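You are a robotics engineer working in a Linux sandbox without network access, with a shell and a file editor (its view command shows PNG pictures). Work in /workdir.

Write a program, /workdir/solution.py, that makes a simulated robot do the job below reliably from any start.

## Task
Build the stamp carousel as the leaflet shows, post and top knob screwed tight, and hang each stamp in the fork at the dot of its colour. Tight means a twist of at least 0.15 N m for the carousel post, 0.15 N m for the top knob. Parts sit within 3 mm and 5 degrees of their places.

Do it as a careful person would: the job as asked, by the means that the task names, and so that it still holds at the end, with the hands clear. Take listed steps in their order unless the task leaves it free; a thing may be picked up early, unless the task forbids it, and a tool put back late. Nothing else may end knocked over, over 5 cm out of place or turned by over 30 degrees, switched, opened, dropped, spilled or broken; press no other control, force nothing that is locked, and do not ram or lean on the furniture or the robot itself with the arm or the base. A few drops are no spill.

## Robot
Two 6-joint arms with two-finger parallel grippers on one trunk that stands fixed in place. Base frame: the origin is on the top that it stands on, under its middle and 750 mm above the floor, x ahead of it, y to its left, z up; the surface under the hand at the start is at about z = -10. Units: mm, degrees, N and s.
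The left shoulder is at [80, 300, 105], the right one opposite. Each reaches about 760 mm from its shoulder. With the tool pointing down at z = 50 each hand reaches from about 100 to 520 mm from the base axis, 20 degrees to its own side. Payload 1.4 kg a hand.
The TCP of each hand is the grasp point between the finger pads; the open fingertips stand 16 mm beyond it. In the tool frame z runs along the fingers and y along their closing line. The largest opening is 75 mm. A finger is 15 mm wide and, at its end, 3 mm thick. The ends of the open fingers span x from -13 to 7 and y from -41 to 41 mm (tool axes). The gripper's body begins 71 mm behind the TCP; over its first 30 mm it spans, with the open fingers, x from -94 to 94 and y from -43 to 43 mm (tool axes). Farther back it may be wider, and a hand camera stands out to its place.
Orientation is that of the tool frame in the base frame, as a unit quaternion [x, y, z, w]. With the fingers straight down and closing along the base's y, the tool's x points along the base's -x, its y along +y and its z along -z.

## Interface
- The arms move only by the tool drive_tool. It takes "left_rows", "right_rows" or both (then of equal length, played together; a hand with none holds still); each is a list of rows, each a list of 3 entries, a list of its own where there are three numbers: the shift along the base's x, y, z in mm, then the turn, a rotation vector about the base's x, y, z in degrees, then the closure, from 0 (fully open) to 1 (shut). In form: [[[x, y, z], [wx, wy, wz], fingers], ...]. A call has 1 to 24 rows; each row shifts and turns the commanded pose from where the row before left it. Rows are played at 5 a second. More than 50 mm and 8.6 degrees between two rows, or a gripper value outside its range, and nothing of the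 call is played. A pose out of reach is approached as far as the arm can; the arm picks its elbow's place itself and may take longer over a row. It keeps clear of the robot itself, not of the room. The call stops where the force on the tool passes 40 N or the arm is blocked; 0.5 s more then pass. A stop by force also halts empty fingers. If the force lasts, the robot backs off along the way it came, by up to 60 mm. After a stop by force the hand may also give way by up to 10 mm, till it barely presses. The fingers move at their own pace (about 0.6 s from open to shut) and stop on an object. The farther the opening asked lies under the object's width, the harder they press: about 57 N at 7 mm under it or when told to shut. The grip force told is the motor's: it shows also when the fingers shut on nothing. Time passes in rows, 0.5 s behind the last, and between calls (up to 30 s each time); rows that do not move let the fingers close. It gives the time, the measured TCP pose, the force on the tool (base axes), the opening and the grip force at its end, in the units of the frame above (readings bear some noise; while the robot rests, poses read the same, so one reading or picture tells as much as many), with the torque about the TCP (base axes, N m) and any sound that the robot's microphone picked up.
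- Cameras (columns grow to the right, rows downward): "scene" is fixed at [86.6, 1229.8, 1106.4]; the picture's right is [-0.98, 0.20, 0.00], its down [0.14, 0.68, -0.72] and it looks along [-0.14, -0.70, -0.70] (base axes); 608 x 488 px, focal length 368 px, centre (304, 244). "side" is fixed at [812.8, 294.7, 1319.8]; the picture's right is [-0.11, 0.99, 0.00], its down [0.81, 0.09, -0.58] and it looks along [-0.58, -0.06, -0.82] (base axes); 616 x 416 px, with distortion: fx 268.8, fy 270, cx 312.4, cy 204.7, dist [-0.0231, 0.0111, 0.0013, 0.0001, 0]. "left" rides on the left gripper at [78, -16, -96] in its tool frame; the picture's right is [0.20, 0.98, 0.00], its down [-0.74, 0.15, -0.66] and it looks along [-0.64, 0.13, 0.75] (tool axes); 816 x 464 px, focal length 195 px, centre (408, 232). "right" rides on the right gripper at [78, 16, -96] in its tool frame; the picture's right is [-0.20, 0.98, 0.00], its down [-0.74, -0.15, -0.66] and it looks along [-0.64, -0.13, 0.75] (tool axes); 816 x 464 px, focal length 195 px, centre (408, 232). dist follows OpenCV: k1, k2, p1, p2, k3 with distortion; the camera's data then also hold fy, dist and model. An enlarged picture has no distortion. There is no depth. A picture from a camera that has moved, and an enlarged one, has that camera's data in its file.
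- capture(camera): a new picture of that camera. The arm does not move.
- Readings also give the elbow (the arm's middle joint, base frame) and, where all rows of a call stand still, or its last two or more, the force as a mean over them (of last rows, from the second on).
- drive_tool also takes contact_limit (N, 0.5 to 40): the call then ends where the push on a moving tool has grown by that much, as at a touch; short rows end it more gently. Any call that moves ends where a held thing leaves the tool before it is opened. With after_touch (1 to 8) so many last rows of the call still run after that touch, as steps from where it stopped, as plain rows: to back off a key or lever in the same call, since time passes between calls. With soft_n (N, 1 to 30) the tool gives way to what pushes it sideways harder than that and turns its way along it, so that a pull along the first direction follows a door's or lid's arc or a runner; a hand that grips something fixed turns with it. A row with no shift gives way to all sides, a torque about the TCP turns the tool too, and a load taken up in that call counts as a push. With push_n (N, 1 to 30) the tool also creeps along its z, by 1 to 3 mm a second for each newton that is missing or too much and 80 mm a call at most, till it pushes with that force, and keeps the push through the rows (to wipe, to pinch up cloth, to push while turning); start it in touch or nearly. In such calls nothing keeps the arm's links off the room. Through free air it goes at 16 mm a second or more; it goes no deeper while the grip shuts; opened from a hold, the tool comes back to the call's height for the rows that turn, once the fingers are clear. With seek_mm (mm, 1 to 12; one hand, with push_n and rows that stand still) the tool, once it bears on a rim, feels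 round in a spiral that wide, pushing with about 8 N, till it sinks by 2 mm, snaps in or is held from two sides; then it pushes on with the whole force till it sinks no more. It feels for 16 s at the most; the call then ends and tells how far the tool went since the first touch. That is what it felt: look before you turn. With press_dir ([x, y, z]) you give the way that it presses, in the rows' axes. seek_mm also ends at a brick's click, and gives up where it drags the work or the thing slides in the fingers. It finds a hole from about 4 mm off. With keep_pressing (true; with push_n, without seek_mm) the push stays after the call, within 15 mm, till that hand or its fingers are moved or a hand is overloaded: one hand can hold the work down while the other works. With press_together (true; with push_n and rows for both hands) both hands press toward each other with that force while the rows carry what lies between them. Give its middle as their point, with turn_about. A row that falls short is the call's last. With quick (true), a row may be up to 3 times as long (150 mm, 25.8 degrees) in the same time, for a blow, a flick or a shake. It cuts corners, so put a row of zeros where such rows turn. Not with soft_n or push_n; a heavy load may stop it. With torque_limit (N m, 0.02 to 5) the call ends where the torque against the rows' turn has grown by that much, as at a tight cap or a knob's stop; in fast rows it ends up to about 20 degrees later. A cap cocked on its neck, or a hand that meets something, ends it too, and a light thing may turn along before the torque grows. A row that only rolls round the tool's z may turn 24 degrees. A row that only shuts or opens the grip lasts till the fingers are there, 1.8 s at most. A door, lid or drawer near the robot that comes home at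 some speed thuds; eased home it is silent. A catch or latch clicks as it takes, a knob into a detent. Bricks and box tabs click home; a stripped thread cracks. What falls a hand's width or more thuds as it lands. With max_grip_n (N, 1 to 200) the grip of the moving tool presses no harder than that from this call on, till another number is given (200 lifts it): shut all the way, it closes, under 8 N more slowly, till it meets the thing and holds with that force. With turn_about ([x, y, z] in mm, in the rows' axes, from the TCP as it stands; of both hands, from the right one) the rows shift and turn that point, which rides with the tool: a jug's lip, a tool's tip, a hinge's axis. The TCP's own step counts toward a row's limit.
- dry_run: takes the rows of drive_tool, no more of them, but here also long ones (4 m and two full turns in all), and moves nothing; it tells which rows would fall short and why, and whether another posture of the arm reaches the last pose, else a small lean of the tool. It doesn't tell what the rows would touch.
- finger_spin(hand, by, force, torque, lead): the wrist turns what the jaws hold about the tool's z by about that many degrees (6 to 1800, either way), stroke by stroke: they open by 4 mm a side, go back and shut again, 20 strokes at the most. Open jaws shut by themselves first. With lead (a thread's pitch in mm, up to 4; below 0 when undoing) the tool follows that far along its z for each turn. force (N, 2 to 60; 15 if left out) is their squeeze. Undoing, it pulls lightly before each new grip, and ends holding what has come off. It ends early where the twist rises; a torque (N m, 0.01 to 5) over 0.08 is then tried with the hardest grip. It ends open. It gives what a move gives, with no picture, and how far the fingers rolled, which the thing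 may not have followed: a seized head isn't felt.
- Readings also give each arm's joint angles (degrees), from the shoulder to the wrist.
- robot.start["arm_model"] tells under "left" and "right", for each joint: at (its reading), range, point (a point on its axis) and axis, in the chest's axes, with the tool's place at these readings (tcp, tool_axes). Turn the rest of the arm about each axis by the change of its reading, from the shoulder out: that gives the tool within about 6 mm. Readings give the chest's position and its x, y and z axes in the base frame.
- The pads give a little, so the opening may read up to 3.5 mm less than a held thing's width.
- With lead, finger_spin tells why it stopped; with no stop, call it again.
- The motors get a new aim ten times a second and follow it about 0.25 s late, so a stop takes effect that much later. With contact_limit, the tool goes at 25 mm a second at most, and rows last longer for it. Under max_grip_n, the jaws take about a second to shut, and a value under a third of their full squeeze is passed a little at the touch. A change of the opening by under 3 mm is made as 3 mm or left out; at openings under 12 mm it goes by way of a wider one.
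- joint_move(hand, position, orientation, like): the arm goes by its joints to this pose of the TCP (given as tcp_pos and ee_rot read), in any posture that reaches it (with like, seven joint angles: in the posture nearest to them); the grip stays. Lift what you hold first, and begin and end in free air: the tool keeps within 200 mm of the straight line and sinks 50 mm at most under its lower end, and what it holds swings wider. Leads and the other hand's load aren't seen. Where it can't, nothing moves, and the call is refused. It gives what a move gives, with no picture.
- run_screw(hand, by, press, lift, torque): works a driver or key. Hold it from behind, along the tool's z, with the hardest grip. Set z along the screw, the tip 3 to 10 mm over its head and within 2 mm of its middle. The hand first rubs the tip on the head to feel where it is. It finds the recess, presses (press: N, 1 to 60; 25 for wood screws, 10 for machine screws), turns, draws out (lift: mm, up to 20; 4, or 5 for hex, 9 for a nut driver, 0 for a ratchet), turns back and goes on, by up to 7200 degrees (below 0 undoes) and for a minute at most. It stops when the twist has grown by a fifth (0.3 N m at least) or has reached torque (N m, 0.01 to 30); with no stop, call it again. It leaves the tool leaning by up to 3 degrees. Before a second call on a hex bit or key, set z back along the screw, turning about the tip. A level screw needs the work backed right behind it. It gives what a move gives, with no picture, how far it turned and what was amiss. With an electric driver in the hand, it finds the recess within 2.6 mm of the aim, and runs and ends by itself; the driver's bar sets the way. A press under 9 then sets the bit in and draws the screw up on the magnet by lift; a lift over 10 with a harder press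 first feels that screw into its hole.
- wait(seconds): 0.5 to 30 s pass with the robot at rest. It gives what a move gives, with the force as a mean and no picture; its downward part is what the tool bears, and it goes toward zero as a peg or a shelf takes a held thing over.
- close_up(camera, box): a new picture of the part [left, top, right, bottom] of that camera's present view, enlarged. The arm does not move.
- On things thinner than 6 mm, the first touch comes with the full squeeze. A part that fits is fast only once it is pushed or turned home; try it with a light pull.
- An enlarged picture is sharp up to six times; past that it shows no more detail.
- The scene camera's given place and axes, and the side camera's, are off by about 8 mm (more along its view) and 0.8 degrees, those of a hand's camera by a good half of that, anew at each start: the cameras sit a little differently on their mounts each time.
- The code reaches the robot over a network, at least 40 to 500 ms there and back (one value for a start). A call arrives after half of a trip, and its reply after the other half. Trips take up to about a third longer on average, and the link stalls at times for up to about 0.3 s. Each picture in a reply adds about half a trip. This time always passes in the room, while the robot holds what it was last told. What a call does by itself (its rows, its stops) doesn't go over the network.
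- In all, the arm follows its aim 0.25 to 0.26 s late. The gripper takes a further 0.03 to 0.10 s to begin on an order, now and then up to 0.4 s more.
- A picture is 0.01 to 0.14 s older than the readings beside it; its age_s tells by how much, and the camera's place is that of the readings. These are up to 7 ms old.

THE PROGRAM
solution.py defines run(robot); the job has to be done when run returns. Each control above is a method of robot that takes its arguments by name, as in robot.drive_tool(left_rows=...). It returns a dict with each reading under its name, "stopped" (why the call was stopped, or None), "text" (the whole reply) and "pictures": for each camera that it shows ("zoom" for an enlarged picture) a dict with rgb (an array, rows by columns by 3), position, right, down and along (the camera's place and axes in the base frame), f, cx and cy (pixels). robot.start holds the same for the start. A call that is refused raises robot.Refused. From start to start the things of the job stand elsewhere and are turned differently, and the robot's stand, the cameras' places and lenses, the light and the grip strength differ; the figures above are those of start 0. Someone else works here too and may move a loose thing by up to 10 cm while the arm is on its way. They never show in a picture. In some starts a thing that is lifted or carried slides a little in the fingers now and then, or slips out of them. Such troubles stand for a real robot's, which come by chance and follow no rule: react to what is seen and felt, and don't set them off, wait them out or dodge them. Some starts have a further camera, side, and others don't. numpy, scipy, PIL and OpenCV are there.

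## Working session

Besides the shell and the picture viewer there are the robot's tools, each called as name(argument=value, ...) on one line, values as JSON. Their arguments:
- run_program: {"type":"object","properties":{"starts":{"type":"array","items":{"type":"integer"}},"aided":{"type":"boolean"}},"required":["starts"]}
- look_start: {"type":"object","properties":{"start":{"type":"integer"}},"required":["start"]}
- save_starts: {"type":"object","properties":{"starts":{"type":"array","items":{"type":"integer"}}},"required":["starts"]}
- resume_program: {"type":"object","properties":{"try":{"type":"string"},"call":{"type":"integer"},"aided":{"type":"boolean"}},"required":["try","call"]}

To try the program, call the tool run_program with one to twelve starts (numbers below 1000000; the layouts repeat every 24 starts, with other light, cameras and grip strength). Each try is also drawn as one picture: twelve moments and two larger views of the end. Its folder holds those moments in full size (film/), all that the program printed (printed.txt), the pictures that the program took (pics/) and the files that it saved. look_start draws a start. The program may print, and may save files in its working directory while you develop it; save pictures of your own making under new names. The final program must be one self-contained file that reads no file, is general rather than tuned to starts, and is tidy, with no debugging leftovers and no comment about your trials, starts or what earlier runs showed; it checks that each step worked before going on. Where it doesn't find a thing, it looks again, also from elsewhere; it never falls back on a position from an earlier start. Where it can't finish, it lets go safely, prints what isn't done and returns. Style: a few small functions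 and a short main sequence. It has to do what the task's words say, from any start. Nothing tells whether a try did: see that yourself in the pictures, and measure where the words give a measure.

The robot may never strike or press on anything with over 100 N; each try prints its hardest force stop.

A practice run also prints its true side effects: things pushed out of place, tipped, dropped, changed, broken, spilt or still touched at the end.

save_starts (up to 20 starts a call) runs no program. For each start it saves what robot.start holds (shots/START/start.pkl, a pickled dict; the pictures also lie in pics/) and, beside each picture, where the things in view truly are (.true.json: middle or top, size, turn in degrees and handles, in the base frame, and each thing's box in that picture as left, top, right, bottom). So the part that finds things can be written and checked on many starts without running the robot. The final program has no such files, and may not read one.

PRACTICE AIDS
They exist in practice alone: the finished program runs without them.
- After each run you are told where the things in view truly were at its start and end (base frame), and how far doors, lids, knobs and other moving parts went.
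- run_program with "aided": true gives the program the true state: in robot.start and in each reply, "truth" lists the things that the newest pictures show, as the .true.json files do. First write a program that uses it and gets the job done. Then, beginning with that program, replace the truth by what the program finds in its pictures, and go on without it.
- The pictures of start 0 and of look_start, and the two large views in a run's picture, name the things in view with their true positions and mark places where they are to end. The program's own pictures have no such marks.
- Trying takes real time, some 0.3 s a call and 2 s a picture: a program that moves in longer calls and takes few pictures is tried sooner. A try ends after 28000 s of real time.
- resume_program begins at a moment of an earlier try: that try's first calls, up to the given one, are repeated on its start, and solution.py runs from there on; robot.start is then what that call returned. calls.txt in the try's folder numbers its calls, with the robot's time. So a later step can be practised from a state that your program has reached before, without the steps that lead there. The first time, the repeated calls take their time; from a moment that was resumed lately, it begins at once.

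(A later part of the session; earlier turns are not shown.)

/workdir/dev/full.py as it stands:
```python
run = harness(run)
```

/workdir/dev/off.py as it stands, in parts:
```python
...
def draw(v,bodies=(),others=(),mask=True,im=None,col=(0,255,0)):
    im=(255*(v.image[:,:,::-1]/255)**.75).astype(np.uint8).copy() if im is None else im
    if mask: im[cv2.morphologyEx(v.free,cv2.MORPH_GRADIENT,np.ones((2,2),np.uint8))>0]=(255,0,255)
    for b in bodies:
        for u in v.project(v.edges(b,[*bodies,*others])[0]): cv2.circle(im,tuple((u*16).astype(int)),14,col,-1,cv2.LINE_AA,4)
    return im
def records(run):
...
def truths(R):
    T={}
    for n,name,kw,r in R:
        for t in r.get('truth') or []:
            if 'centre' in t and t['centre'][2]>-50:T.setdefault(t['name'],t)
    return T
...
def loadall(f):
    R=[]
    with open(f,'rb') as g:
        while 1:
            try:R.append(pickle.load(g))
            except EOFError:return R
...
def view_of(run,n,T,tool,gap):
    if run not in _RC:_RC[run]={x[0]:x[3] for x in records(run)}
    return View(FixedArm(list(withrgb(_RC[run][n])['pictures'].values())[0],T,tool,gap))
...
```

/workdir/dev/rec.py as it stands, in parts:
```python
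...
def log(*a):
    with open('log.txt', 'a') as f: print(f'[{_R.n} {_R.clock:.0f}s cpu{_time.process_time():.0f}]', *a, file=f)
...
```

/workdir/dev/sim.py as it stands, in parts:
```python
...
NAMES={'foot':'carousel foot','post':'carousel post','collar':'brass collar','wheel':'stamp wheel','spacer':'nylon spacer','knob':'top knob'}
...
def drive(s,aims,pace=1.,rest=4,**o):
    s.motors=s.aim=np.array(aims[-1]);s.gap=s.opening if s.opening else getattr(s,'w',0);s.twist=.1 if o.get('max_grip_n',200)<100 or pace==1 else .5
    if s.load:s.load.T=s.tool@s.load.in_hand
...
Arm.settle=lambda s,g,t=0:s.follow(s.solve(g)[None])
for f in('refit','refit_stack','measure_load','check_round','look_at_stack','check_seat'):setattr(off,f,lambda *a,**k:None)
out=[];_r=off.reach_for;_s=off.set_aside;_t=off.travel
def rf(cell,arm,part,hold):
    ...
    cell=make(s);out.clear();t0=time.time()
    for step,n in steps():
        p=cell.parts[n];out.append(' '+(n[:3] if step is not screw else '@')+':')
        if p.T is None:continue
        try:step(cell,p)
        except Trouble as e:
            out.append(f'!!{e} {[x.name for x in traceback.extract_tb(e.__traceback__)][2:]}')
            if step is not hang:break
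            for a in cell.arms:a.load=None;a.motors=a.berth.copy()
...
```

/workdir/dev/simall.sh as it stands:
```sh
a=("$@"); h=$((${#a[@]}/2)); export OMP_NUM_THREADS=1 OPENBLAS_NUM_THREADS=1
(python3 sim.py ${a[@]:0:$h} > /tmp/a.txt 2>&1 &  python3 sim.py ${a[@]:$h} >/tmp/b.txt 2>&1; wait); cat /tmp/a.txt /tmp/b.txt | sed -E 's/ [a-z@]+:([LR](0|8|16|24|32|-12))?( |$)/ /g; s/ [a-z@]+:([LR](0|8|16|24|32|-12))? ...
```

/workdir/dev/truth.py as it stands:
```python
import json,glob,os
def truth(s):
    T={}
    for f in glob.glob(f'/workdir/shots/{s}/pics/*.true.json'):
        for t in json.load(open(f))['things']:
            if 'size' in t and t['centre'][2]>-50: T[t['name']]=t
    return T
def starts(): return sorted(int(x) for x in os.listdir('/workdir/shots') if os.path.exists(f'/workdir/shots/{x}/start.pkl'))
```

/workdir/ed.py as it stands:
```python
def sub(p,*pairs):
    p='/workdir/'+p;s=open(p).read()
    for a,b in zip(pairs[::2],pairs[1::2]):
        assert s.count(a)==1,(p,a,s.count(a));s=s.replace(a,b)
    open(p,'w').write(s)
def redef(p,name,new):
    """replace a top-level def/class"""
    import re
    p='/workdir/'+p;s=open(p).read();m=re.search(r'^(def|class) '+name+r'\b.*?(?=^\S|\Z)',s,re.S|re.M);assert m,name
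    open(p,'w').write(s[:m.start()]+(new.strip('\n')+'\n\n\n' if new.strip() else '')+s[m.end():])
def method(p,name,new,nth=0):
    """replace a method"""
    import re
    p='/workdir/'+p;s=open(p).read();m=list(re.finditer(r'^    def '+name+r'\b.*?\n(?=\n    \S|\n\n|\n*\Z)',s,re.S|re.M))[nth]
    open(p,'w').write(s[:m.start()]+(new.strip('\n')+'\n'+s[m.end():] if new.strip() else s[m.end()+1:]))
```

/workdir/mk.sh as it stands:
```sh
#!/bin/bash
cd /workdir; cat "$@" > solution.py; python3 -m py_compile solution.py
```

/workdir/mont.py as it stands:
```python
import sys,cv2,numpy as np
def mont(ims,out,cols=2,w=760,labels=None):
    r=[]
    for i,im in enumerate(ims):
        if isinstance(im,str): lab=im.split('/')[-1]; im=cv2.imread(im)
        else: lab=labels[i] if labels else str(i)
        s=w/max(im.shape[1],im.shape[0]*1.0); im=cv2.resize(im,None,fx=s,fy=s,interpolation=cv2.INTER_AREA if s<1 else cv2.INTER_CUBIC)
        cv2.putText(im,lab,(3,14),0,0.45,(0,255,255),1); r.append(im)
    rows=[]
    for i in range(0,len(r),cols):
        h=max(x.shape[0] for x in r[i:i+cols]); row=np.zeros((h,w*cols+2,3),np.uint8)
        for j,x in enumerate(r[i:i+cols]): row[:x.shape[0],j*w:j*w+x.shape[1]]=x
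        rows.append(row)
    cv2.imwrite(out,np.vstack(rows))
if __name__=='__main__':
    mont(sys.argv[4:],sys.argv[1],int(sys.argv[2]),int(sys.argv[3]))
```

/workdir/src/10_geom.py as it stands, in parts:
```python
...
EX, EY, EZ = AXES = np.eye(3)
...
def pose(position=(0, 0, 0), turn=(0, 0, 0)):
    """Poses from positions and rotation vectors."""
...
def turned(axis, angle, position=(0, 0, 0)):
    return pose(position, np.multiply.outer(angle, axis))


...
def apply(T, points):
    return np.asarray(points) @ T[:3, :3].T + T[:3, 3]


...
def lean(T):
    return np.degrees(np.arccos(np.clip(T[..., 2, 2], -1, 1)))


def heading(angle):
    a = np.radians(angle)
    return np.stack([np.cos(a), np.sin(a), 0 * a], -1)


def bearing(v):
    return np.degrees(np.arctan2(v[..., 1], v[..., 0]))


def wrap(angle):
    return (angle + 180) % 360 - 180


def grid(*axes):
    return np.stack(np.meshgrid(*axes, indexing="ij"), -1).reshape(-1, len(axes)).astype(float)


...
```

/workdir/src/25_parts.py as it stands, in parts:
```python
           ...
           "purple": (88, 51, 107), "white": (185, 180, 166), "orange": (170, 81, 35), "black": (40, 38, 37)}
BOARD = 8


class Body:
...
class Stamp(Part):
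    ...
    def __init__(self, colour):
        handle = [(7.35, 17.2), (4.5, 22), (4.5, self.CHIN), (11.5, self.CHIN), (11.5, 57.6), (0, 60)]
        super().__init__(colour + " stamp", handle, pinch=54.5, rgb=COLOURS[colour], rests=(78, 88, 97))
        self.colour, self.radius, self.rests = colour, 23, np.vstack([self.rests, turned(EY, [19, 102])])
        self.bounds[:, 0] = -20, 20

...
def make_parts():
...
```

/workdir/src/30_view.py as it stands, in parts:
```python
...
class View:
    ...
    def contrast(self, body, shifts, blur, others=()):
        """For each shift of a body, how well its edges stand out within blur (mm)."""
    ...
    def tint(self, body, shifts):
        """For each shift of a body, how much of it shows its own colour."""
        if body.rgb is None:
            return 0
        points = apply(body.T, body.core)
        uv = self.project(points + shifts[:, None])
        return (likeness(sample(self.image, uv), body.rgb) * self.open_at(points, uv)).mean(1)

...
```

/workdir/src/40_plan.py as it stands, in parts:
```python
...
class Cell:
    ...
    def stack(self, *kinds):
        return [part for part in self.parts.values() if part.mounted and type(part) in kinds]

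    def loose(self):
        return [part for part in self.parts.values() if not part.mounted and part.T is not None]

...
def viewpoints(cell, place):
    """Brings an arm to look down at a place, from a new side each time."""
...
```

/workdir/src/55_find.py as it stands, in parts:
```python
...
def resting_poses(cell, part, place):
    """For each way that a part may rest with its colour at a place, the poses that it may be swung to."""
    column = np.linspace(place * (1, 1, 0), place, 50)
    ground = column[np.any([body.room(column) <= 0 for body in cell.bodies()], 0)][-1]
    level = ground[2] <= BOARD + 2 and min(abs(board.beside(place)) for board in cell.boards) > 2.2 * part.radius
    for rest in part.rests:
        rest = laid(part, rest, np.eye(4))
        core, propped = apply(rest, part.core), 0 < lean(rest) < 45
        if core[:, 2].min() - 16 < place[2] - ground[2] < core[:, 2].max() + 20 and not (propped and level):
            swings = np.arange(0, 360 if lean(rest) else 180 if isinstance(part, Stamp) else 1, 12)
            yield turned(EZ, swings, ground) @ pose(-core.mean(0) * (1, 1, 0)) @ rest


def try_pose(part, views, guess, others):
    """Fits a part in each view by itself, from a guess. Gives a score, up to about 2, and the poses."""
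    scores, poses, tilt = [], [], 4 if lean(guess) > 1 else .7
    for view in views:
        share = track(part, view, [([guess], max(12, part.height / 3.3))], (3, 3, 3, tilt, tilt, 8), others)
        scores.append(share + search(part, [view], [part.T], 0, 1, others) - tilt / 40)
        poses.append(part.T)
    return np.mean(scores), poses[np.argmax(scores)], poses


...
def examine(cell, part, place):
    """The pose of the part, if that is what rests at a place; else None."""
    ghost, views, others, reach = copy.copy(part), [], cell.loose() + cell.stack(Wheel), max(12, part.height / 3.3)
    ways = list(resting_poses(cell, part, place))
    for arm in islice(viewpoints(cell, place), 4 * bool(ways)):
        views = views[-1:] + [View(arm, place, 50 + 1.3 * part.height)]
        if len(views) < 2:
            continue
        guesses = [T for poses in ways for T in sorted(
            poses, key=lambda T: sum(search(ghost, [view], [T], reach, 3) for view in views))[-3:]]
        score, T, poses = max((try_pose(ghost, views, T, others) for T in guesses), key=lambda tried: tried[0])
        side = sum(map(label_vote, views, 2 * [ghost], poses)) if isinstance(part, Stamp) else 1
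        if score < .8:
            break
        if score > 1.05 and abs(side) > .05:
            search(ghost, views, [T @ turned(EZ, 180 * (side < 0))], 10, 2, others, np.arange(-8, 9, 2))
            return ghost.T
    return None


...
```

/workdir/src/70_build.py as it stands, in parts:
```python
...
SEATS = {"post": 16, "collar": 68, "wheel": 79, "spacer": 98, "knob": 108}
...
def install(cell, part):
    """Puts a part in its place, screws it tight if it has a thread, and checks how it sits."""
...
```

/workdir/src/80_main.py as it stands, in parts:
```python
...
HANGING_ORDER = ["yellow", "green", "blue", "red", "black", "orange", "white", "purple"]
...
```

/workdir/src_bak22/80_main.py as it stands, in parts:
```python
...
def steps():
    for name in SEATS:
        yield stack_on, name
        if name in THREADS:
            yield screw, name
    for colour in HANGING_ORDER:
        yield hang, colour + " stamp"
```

View /tmp/m.png

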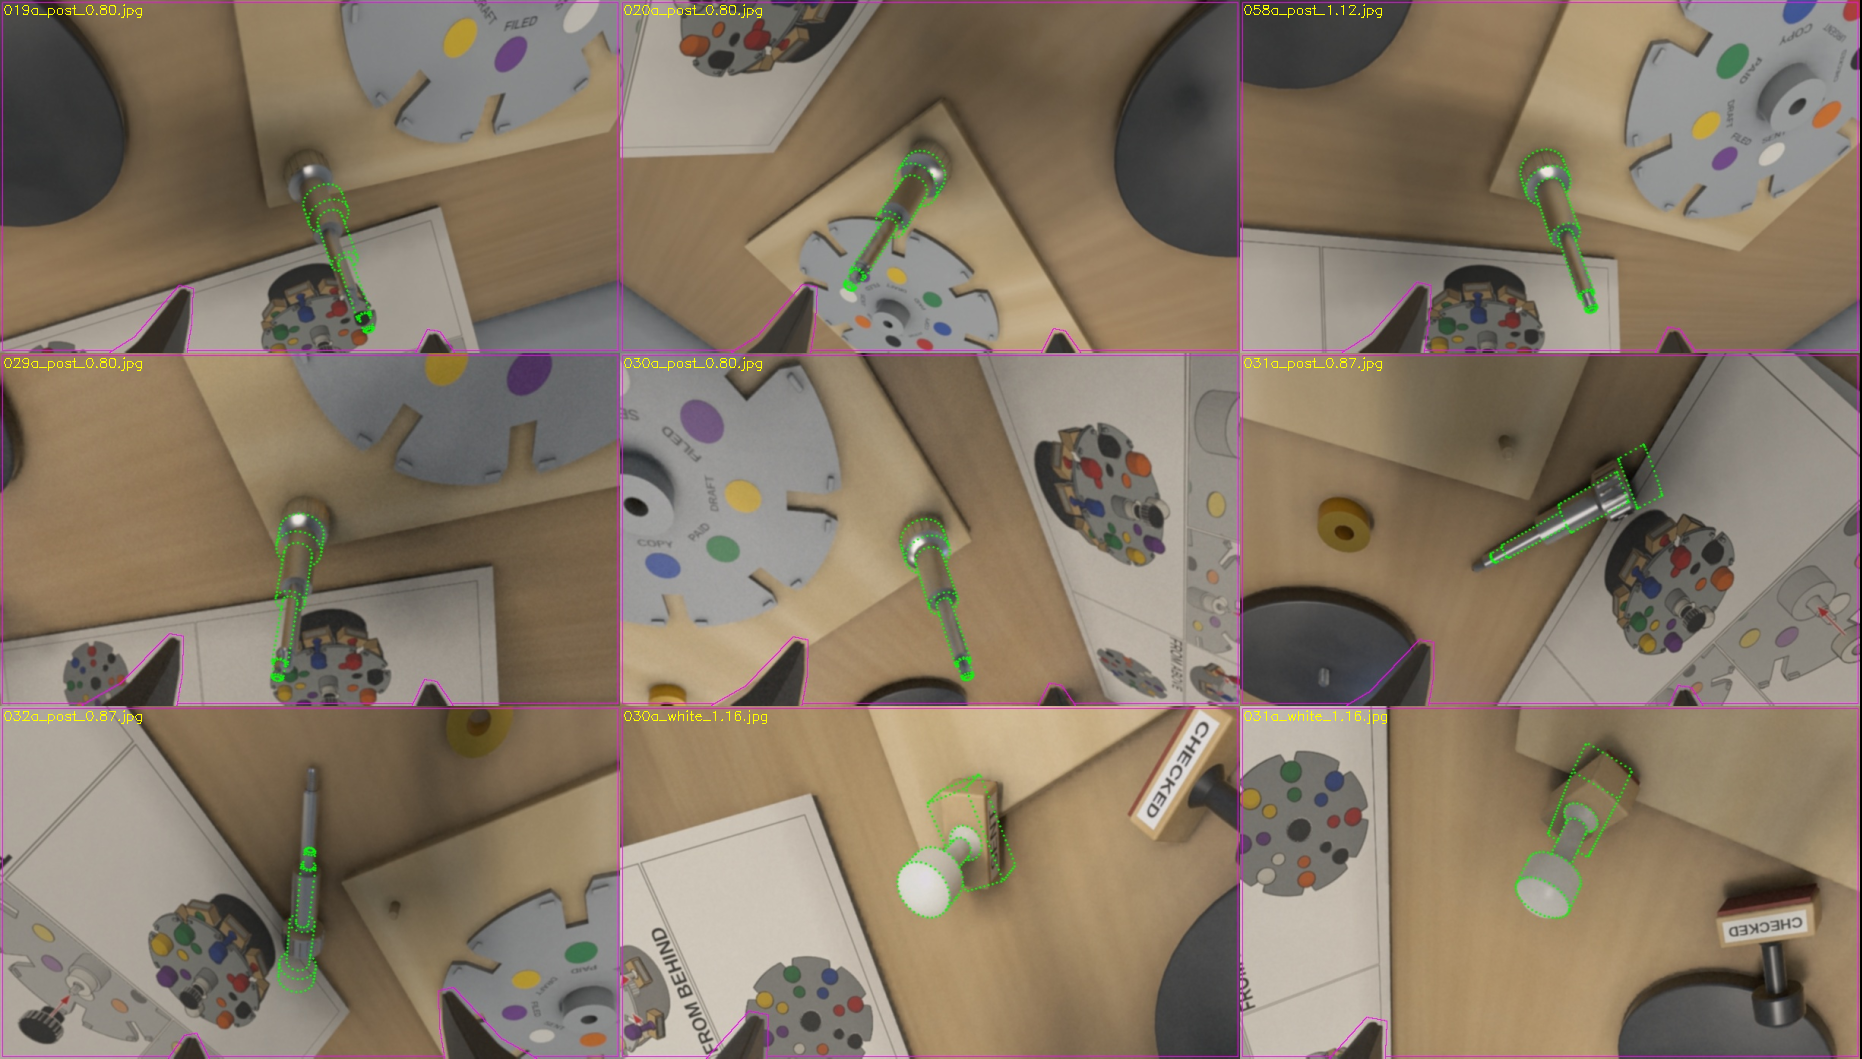

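```bash
cd /workdir && python3 - <<'E'
from ed import *
redef('src/30_view.py','search','''
def search(body, views, poses, radius, step, others=(), heights=(0,), axes=AXES, disagree=0):
    """Puts the body at the one of the poses, shifted within radius, where it stands out best. Gives that score.

    The views may disagree on the shift by some steps."""
    span = step * np.arange(-(radius // step), radius // step + 1)
    shifts, scores = grid(span, span, heights) @ axes, []
    for body.T in poses:
        seen = [view.contrast(body, shifts, .6 * step, others) + view.tint(body, shifts) / 2 for view in views]
        seen = np.reshape(seen, (len(views), len(span), len(span), -1))
        for _ in range(disagree):
            seen = .05 * seen + .95 * ndimage.maximum_filter(seen, (1, 3, 3, 1))
        scores.append(seen.mean(0).ravel())
    which, shift = np.unravel_index(np.argmax(scores), np.shape(scores))
    body.T = pose(shifts[shift]) @ poses[which]
    return np.max(scores)
''')
sub('src/25_parts.py','np.vstack([self.rests, turned(EY, [19, 102])])','np.vstack([self.rests, turned(EY, [102]), PROPPED])',
'BOARD = 8\n','BOARD = 8\nPROPPED = pose(turn=20 * heading(np.arange(42, 139, 24)))\n')
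sub('src/55_find.py','else 1, 12)','else 1, min(12, 600 / part.height))',
'''[([guess], max(12, part.height / 3.3))]''','[([guess], 11)]',
'''        guesses = [T for poses in ways for T in sorted(
            poses, key=lambda T: sum(search(ghost, [view], [T], reach, 3) for view in views))[-3:]]
''','''        guesses = [T for poses in ways for T in likeliest(ghost, views, poses)]
''','ghost, views, others, reach = copy.copy(part), [], cell.loose() + cell.stack(Wheel), max(12, part.height / 3.3)','ghost, views, others = copy.copy(part), [], cell.loose() + cell.stack(Wheel)',
'def try_pose','''def likeliest(part, views, poses):
    """The few of the poses that look best in the views, each shifted to where it does."""
    found = [(search(part, views, [T], 12 + part.height / 4, 3, disagree=2), part.T) for T in poses]
    return [T for _, T in sorted(found, key=lambda pair: pair[0])[-3:]]


def try_pose''')
E
cat >> dev/off.py <<'E'
def revive(s, robot=None, made=None):
    made = {} if made is None else made
    if isinstance(s, tuple) and len(s) == 4 and isinstance(s[0], str) and s[0] == 'obj':
        if s[2] not in made:
            o = made[s[2]] = object.__new__(globals()[s[1]]); vars(o).update(revive(s[3], robot, made))
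            if s[1] == 'Arm': o.robot = robot
            if getattr(o,'name','') in make_parts():
                keep={k:vars(o)[k] for k in('T','in_hand','mounted') if k in vars(o)};vars(o).clear();vars(o).update(vars(make_parts()[o.name]),**keep)
        return made[s[2]]
    if isinstance(s, list): return [revive(x, robot, made) for x in s]
    if isinstance(s, dict): return {k: revive(v, robot, made) for k, v in s.items()}
    return s
def states(run): return loadall(f'/workdir/runs/{run}/states.pkl')
def notes(run): return {x[0]:x for x in loadall(f'/workdir/runs/{run}/fits.pkl')}
def note_view(run,x):
    v=view_of(run,*x[2][-1]);v.image*=x[7][-1];v.n=x[2][-1][0];return v
E
cat > dev/j4.py <<'E'
"""replay examine() calls: j4.py regex RUN..."""
from off import *
import off,re
from sim import NAMES
cur=[None];L=[];W=[];_V=off.View;_t=off.try_pose;_l=off.label_vote
def tp_(*a):r=_t(*a);L.append(r+(a[1],));return r
def lv(*a):r=_l(*a);W.append(round(float(r),2));return r
off.try_pose=tp_;off.label_vote=lv
for run in sys.argv[2:]:
    S=states(run);N=notes(run);TR=truths(records(run));G=S[-1][3];items=[]
    for l in open(f'/workdir/runs/{run}/log.txt'):
        if m:=re.search(r'\] examine ([a-z ]+) \[(.*?)\] off (\S+)',l): items.append((m[1],np.array(m[2].split(),float),m[3],[]))
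        if m:=re.search(r'#(\d+) examine',l): items[-1][3].append(int(m[1]))
    for name,place,o,ks in items:
        if not re.search(sys.argv[1],name):continue
        cell=revive(S[0][2]);part=cell.parts[name];off.View=_V;V=[note_view(run,N[k]) for k in ks[:1]+ks[1::2]]
        def vp(cell,place):
            for cur[0] in V:yield None
        off.viewpoints=vp;off.View=lambda *a:cur[0];L.clear();W.clear();t0=time.time();r=off.examine(cell,part,place)
        t=TR.get(NAMES.get(name)) or next(t for n,t in TR.items() if n.endswith('stamp') and n.split()[0]==name.split()[0])
        rounds=[sorted([x for x in L if x[3][-1] is v],key=lambda x:-x[0]) for v in V[1:]]
        print(run[4:],name[:6],o,' | '.join(' '.join(f'{x[0]:.2f}/{lean(x[1]):.0f}' for x in R[:4]) for R in rounds if R),r is not None and f"err {(apply(r,part.height/2*EZ)-apply(G,t['centre'])).round()} y{wrap(bearing(r[:3,0])-t['yaw']-bearing(G[:3,0]))*(type(part)!=Part):.0f} lean {lean(r):.0f}/{t['tilt']}",f'{time.time()-t0:.0f}s',flush=True)
        if rounds and rounds[0]:
            for i,(v,part.T) in enumerate(zip(rounds[0][0][3],rounds[0][0][2])):cv2.imwrite(f'/tmp/ex_{run[4:]}_{ks[0]}{"ab"[i]}.jpg',draw(v,[part]))
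E
cd dev; export OMP_NUM_THREADS=1; (python3 j4.py 'post' 024_start{0,2,3,6,13,20} > /tmp/a.txt 2>&1 & python3 j4.py post 024_start{12,19} > /tmp/b.txt 2>&1; python3 j4.py 'white' 024_start20 >> /tmp/b.txt 2>&1; wait); cat /tmp/a.txt /tmp/b.txt
```

```text
Traceback (most recent call last):
  File "/workdir/dev/j4.py", line 16, in <module>
    cell=revive(S[0][2]);part=cell.parts[name];off.View=_V;V=[note_view(run,N[k]) for k in ks[:1]+ks[1::2]]
  File "/workdir/dev/off.py", line 132, in revive
    o = made[s[2]] = object.__new__(globals()[s[1]]); vars(o).update(revive(s[3], robot, made))
                                                                     ~~~~~~^^^^^^^^^^^^^^^^^^^
  File "/workdir/dev/off.py", line 138, in revive
    if isinstance(s, dict): return {k: revive(v, robot, made) for k, v in s.items()}
                                       ~~~~~~^^^^^^^^^^^^^^^^
  File "/workdir/dev/off.py", line 138, in revive
    if isinstance(s, dict): return {k: revive(v, robot, made) for k, v in s.items()}
                                       ~~~~~~^^^^^^^^^^^^^^^^
  File "/workdir/dev/off.py", line 135, in revive
    keep={k:vars(o)[k] for k in('T','in_hand','mounted') if k in vars(o)};vars(o).clear();vars(o).update(vars(make_parts()[o.name]),**keep)
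                                                                                                                           ^^^^^^
AttributeError: 'Part' object has no attribute 'name'
Traceback (most recent call last):
  File "/workdir/dev/j4.py", line 16, in <module>
    cell=revive(S[0][2]);part=cell.parts[name];off.View=_V;V=[note_view(run,N[k]) for k in ks[:1]+ks[1::2]]
  File "/workdir/dev/off.py", line 132, in revive
    o = made[s[2]] = object.__new__(globals()[s[1]]); vars(o).update(revive(s[3], robot, made))
                                                                     ~~~~~~^^^^^^^^^^^^^^^^^^^
  File "/workdir/dev/off.py", line 138, in revive
    if isinstance(s, dict): return {k: revive(v, robot, made) for k, v in s.items()}
                                       ~~~~~~^^^^^^^^^^^^^^^^
  File "/workdir/dev/off.py", line 138, in revive
    if isinstance(s, dict): return {k: revive(v, robot, made) for k, v in s.items()}
                                       ~~~~~~^^^^^^^^^^^^^^^^
  File "/workdir/dev/off.py", line 135, in revive
    keep={k:vars(o)[k] for k in('T','in_hand','mounted') if k in vars(o)};vars(o).clear();vars(o).update(vars(make_parts()[o.name]),**keep)
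                                                                                                                           ^^^^^^
AttributeError: 'Part' object has no attribute 'name'
Traceback (most recent call last):
  File "/workdir/dev/j4.py", line 16, in <module>
    cell=revive(S[0][2]);part=cell.parts[name];off.View=_V;V=[note_view(run,N[k]) for k in ks[:1]+ks[1::2]]
  File "/workdir/dev/off.py", line 132, in revive
    o = made[s[2]] = object.__new__(globals()[s[1]]); vars(o).update(revive(s[3], robot, made))
                                                                     ~~~~~~^^^^^^^^^^^^^^^^^^^
  File "/workdir/dev/off.py", line 138, in revive
    if isinstance(s, dict): return {k: revive(v, robot, made) for k, v in s.items()}
                                       ~~~~~~^^^^^^^^^^^^^^^^
  File "/workdir/dev/off.py", line 138, in revive
    if isinstance(s, dict): return {k: revive(v, robot, made) for k, v in s.items()}
                                       ~~~~~~^^^^^^^^^^^^^^^^
  File "/workdir/dev/off.py", line 135, in revive
    keep={k:vars(o)[k] for k in('T','in_hand','mounted') if k in vars(o)};vars(o).clear();vars(o).update(vars(make_parts()[o.name]),**keep)
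                                                                                                                           ^^^^^^
AttributeError: 'Part' object has no attribute 'name'
```

```bash
cd /workdir/dev; sed -i 's/;vars(o).clear();vars(o).update(vars(make_parts()\[o.name\]),\*\*keep)/;o.__dict__=dict(vars(make_parts()[o.name]),**keep)/' off.py; export OMP_NUM_THREADS=1; (python3 j4.py 'post' 024_start{0,2,3,6,13,20} > /tmp/a.txt 2>&1 & python3 j4.py post 024_start{12,19} > /tmp/b.txt 2>&1; python3 j4.py 'white' 024_start20 >> /tmp/b.txt 2>&1; wait); cat /tmp/a.txt /tmp/b.txt | tail -40
```

```text
start0 post 16.0 1.53/97 1.15/95 1.11/93 0.97/96 err [-1. -3.  1.] y-0 lean 97/97 3s
start2 post 447.0 0.42/0 0.36/97 0.34/97 0.33/93 False 3s
start2 post 5.0 1.05/98 1.05/94 0.94/95 0.85/90 err [-1. -1.  1.] y-0 lean 98/97 3s
start3 post 378.0 0.36/0 0.33/92 0.33/97 0.23/93 False 3s
start3 post 4.0 1.38/1 0.75/91 0.75/98 0.72/97 err [-2.  1. -4.] y0 lean 1/0 3s
start6 post 4.0 1.33/1 0.48/95 0.47/95 0.44/90 err [ 1.  2. -0.] y0 lean 1/0 3s
start13 post 34.0 1.45/91 1.13/97 0.91/98 0.87/90 err [-2.  1.  3.] y0 lean 91/91 3s
start20 post 343.0 0.44/101 0.43/92 0.42/99 0.42/98 False 3s
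start20 post 3.0 1.34/1 0.61/96 0.60/89 0.59/98 err [-2. -1.  1.] y0 lean 1/0 3s
start12 post 4.0 1.24/0 0.57/95 0.57/98 0.57/90 err [-2. -1.  3.] y0 lean 0/0 3s
start12 post 244.0 0.50/99 0.49/90 0.46/97 0.45/91 False 3s
start12 post 208.0 0.65/99 0.63/100 0.60/93 0.58/94 False 3s
start12 post 330.0 0.34/97 0.34/96 0.34/90 0.32/0 False 3s
start12 post 499.0 0.58/92 0.57/95 0.55/96 0.55/89 False 3s
start12 post 435.0 0.55/95 0.55/91 0.52/92 0.52/99 False 2s
start12 post 4.0 1.25/1 0.63/95 0.62/90 0.58/96 err [-2. -1.  3.] y0 lean 1/0 3s
start19 post 7.0 1.42/0 0.62/91 0.59/98 0.56/97 err [-1.  3.  3.] y0 lean 0/0 2s
start19 post 249.0 0.50/0 0.46/90 0.45/97 0.45/92 False 2s
start19 post 297.0 0.57/91 0.57/100 0.54/91 0.52/97 False 3s
start19 post 4.0 1.26/0 err [-0.  3.  1.] y0 lean 0/0 0s
start20 white  503.0 0.42/99 0.42/101 0.41/1 0.40/77 False 7s
start20 white  4.0 1.50/22 1.49/23 1.48/23 1.25/22 err [-4. -0.  3.] y-0 lean 22/22 4s
```

```bash
cd /workdir && python3 - <<'E'
from ed import *
sub('src/55_find.py','for arm in islice(viewpoints(cell, place), 4 * bool(ways)):','for enough, arm in zip((1.05, 1.05, 1, .95) * bool(ways), viewpoints(cell, place)):','if score > 1.05 and','if score > enough and','score < .8:','score < .75:')
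sub('dev/sim.py',"for f in('refit','refit_stack','measure_load','check_round','look_at_stack','check_seat'):setattr(off,f,lambda *a,**k:None)","for f in('refit','refit_stack','measure_load','seat_error'):setattr(off,f,lambda *a,**k:0)",
"s.twist=.1 if o.get('max_grip_n',200)<100 or pace==1 else .5","s.gn=o.get('max_grip_n',getattr(s,'gn',200));s.twist=.1 if s.gn<100 else .5",
"    for step,n in steps():\n        p=cell.parts[n];out.append(' '+(n[:3] if step is not screw else '@')+':')","    for n in [*SEATS,*(c+' stamp' for c in HANGING_ORDER)]:\n        p=cell.parts[n];out.append(' '+n[:3]+':')","try:step(cell,p)","try:install(cell,p)","if step is not hang:break","if n in SEATS:break")
E
cd dev; bash simall.sh 0 2 3 5 6 8 12 13 19 20
```

```text
0  pos:(posL105)L55!!the post does not go down ['stack_on'] 1s
2  pos:(posL80)R55!!the post does not go down ['stack_on'] 2s
3  pos:L32!!the post does not go down ['stack_on'] 0s
5  pos:R24!!the post does not go down ['stack_on'] 0s
6  pos:L16!!the post does not go down ['stack_on'] 0s
8  pos:L16!!the post does not go down ['stack_on'] 0s
12  pos:L24!!the post does not go down ['stack_on'] 0s
13  pos:(posL90)L48!!the post does not go down ['stack_on'] 1s
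19  pos:R16!!the post does not go down ['stack_on'] 0s
20  pos:L16!!the post does not go down ['stack_on'] 0s
```

```bash
cd /workdir/dev; sed -i 's/^out=\[\];_r=off.reach_for/off.lower=lambda arm,T:arm.follow(arm.solve(T@inv(arm.load.in_hand))[None]) or True\nout=[];_r=off.reach_for/' sim.py;  bash simall.sh 0 2 3 5 6 8 12 13 19 20
```

```text
0  pos:(posL105)L55L0 whe:(bluL0)L24 kno:L16L0 yel:(blaL8)L8 gre:(greL-70)L-40 10s
2  pos:(posL80)R55R24 kno:R40R24 yel:(whiR8)R16 gre:(blaR8)R16 whi:R-25 pur:(purR-90)(purR-40)R16 12s
3  pos:L32L16 kno:L16L24 gre:(bluL8)L16 pur:(purL24)L16 4s
5  pos:R24R0 whe:(bluR8)(blaR8)R24 kno:R24R16 yel:(whiR8)R8 6s
6  pos:L16R24 kno:L24R40 7s
8  pos:L16L0 kno:L16L0 yel:(whiL8)L8 gre:(bluL8)L16 4s
12  pos:L24L16 whe:(whiL-70)L24 spa:(spaL24)L24 kno:L16L24 gre:(bluL8)L16 7s
13  pos:(posL90)L48L16 whe:(blaL8)L24 spa:(spaL24)L24 kno:L16L24 ora:(oraL0)L16 whi:(whiL-55)(whiL-40)L24 10s
19  pos:R16R0 spa:(spaR24)R24 kno:R40R0 yel:(blaR8)R8 ora:(oraR-55)R16 8s
20  pos:L16L0 whe:(blaL-40)L16 kno:L16L0 whi:L-25 pur:(pur!!no grasp within reach ['hang', 'fetch', 'sa', 'set_aside', 'cheapest'] 7s
```

```bash
cd /workdir && ./mk.sh src/*.py dev/rec.py dev/aid.py dev/full.py && python3 -c "import solution" && cd dev && (OMP_NUM_THREADS=1 nohup python3 j4.py 'stamp|knob|collar|spacer' 024_start{0,2,3,6,12,13,19,20} > /tmp/ex_all.txt 2>&1 &)
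```

```text
(no output)
```

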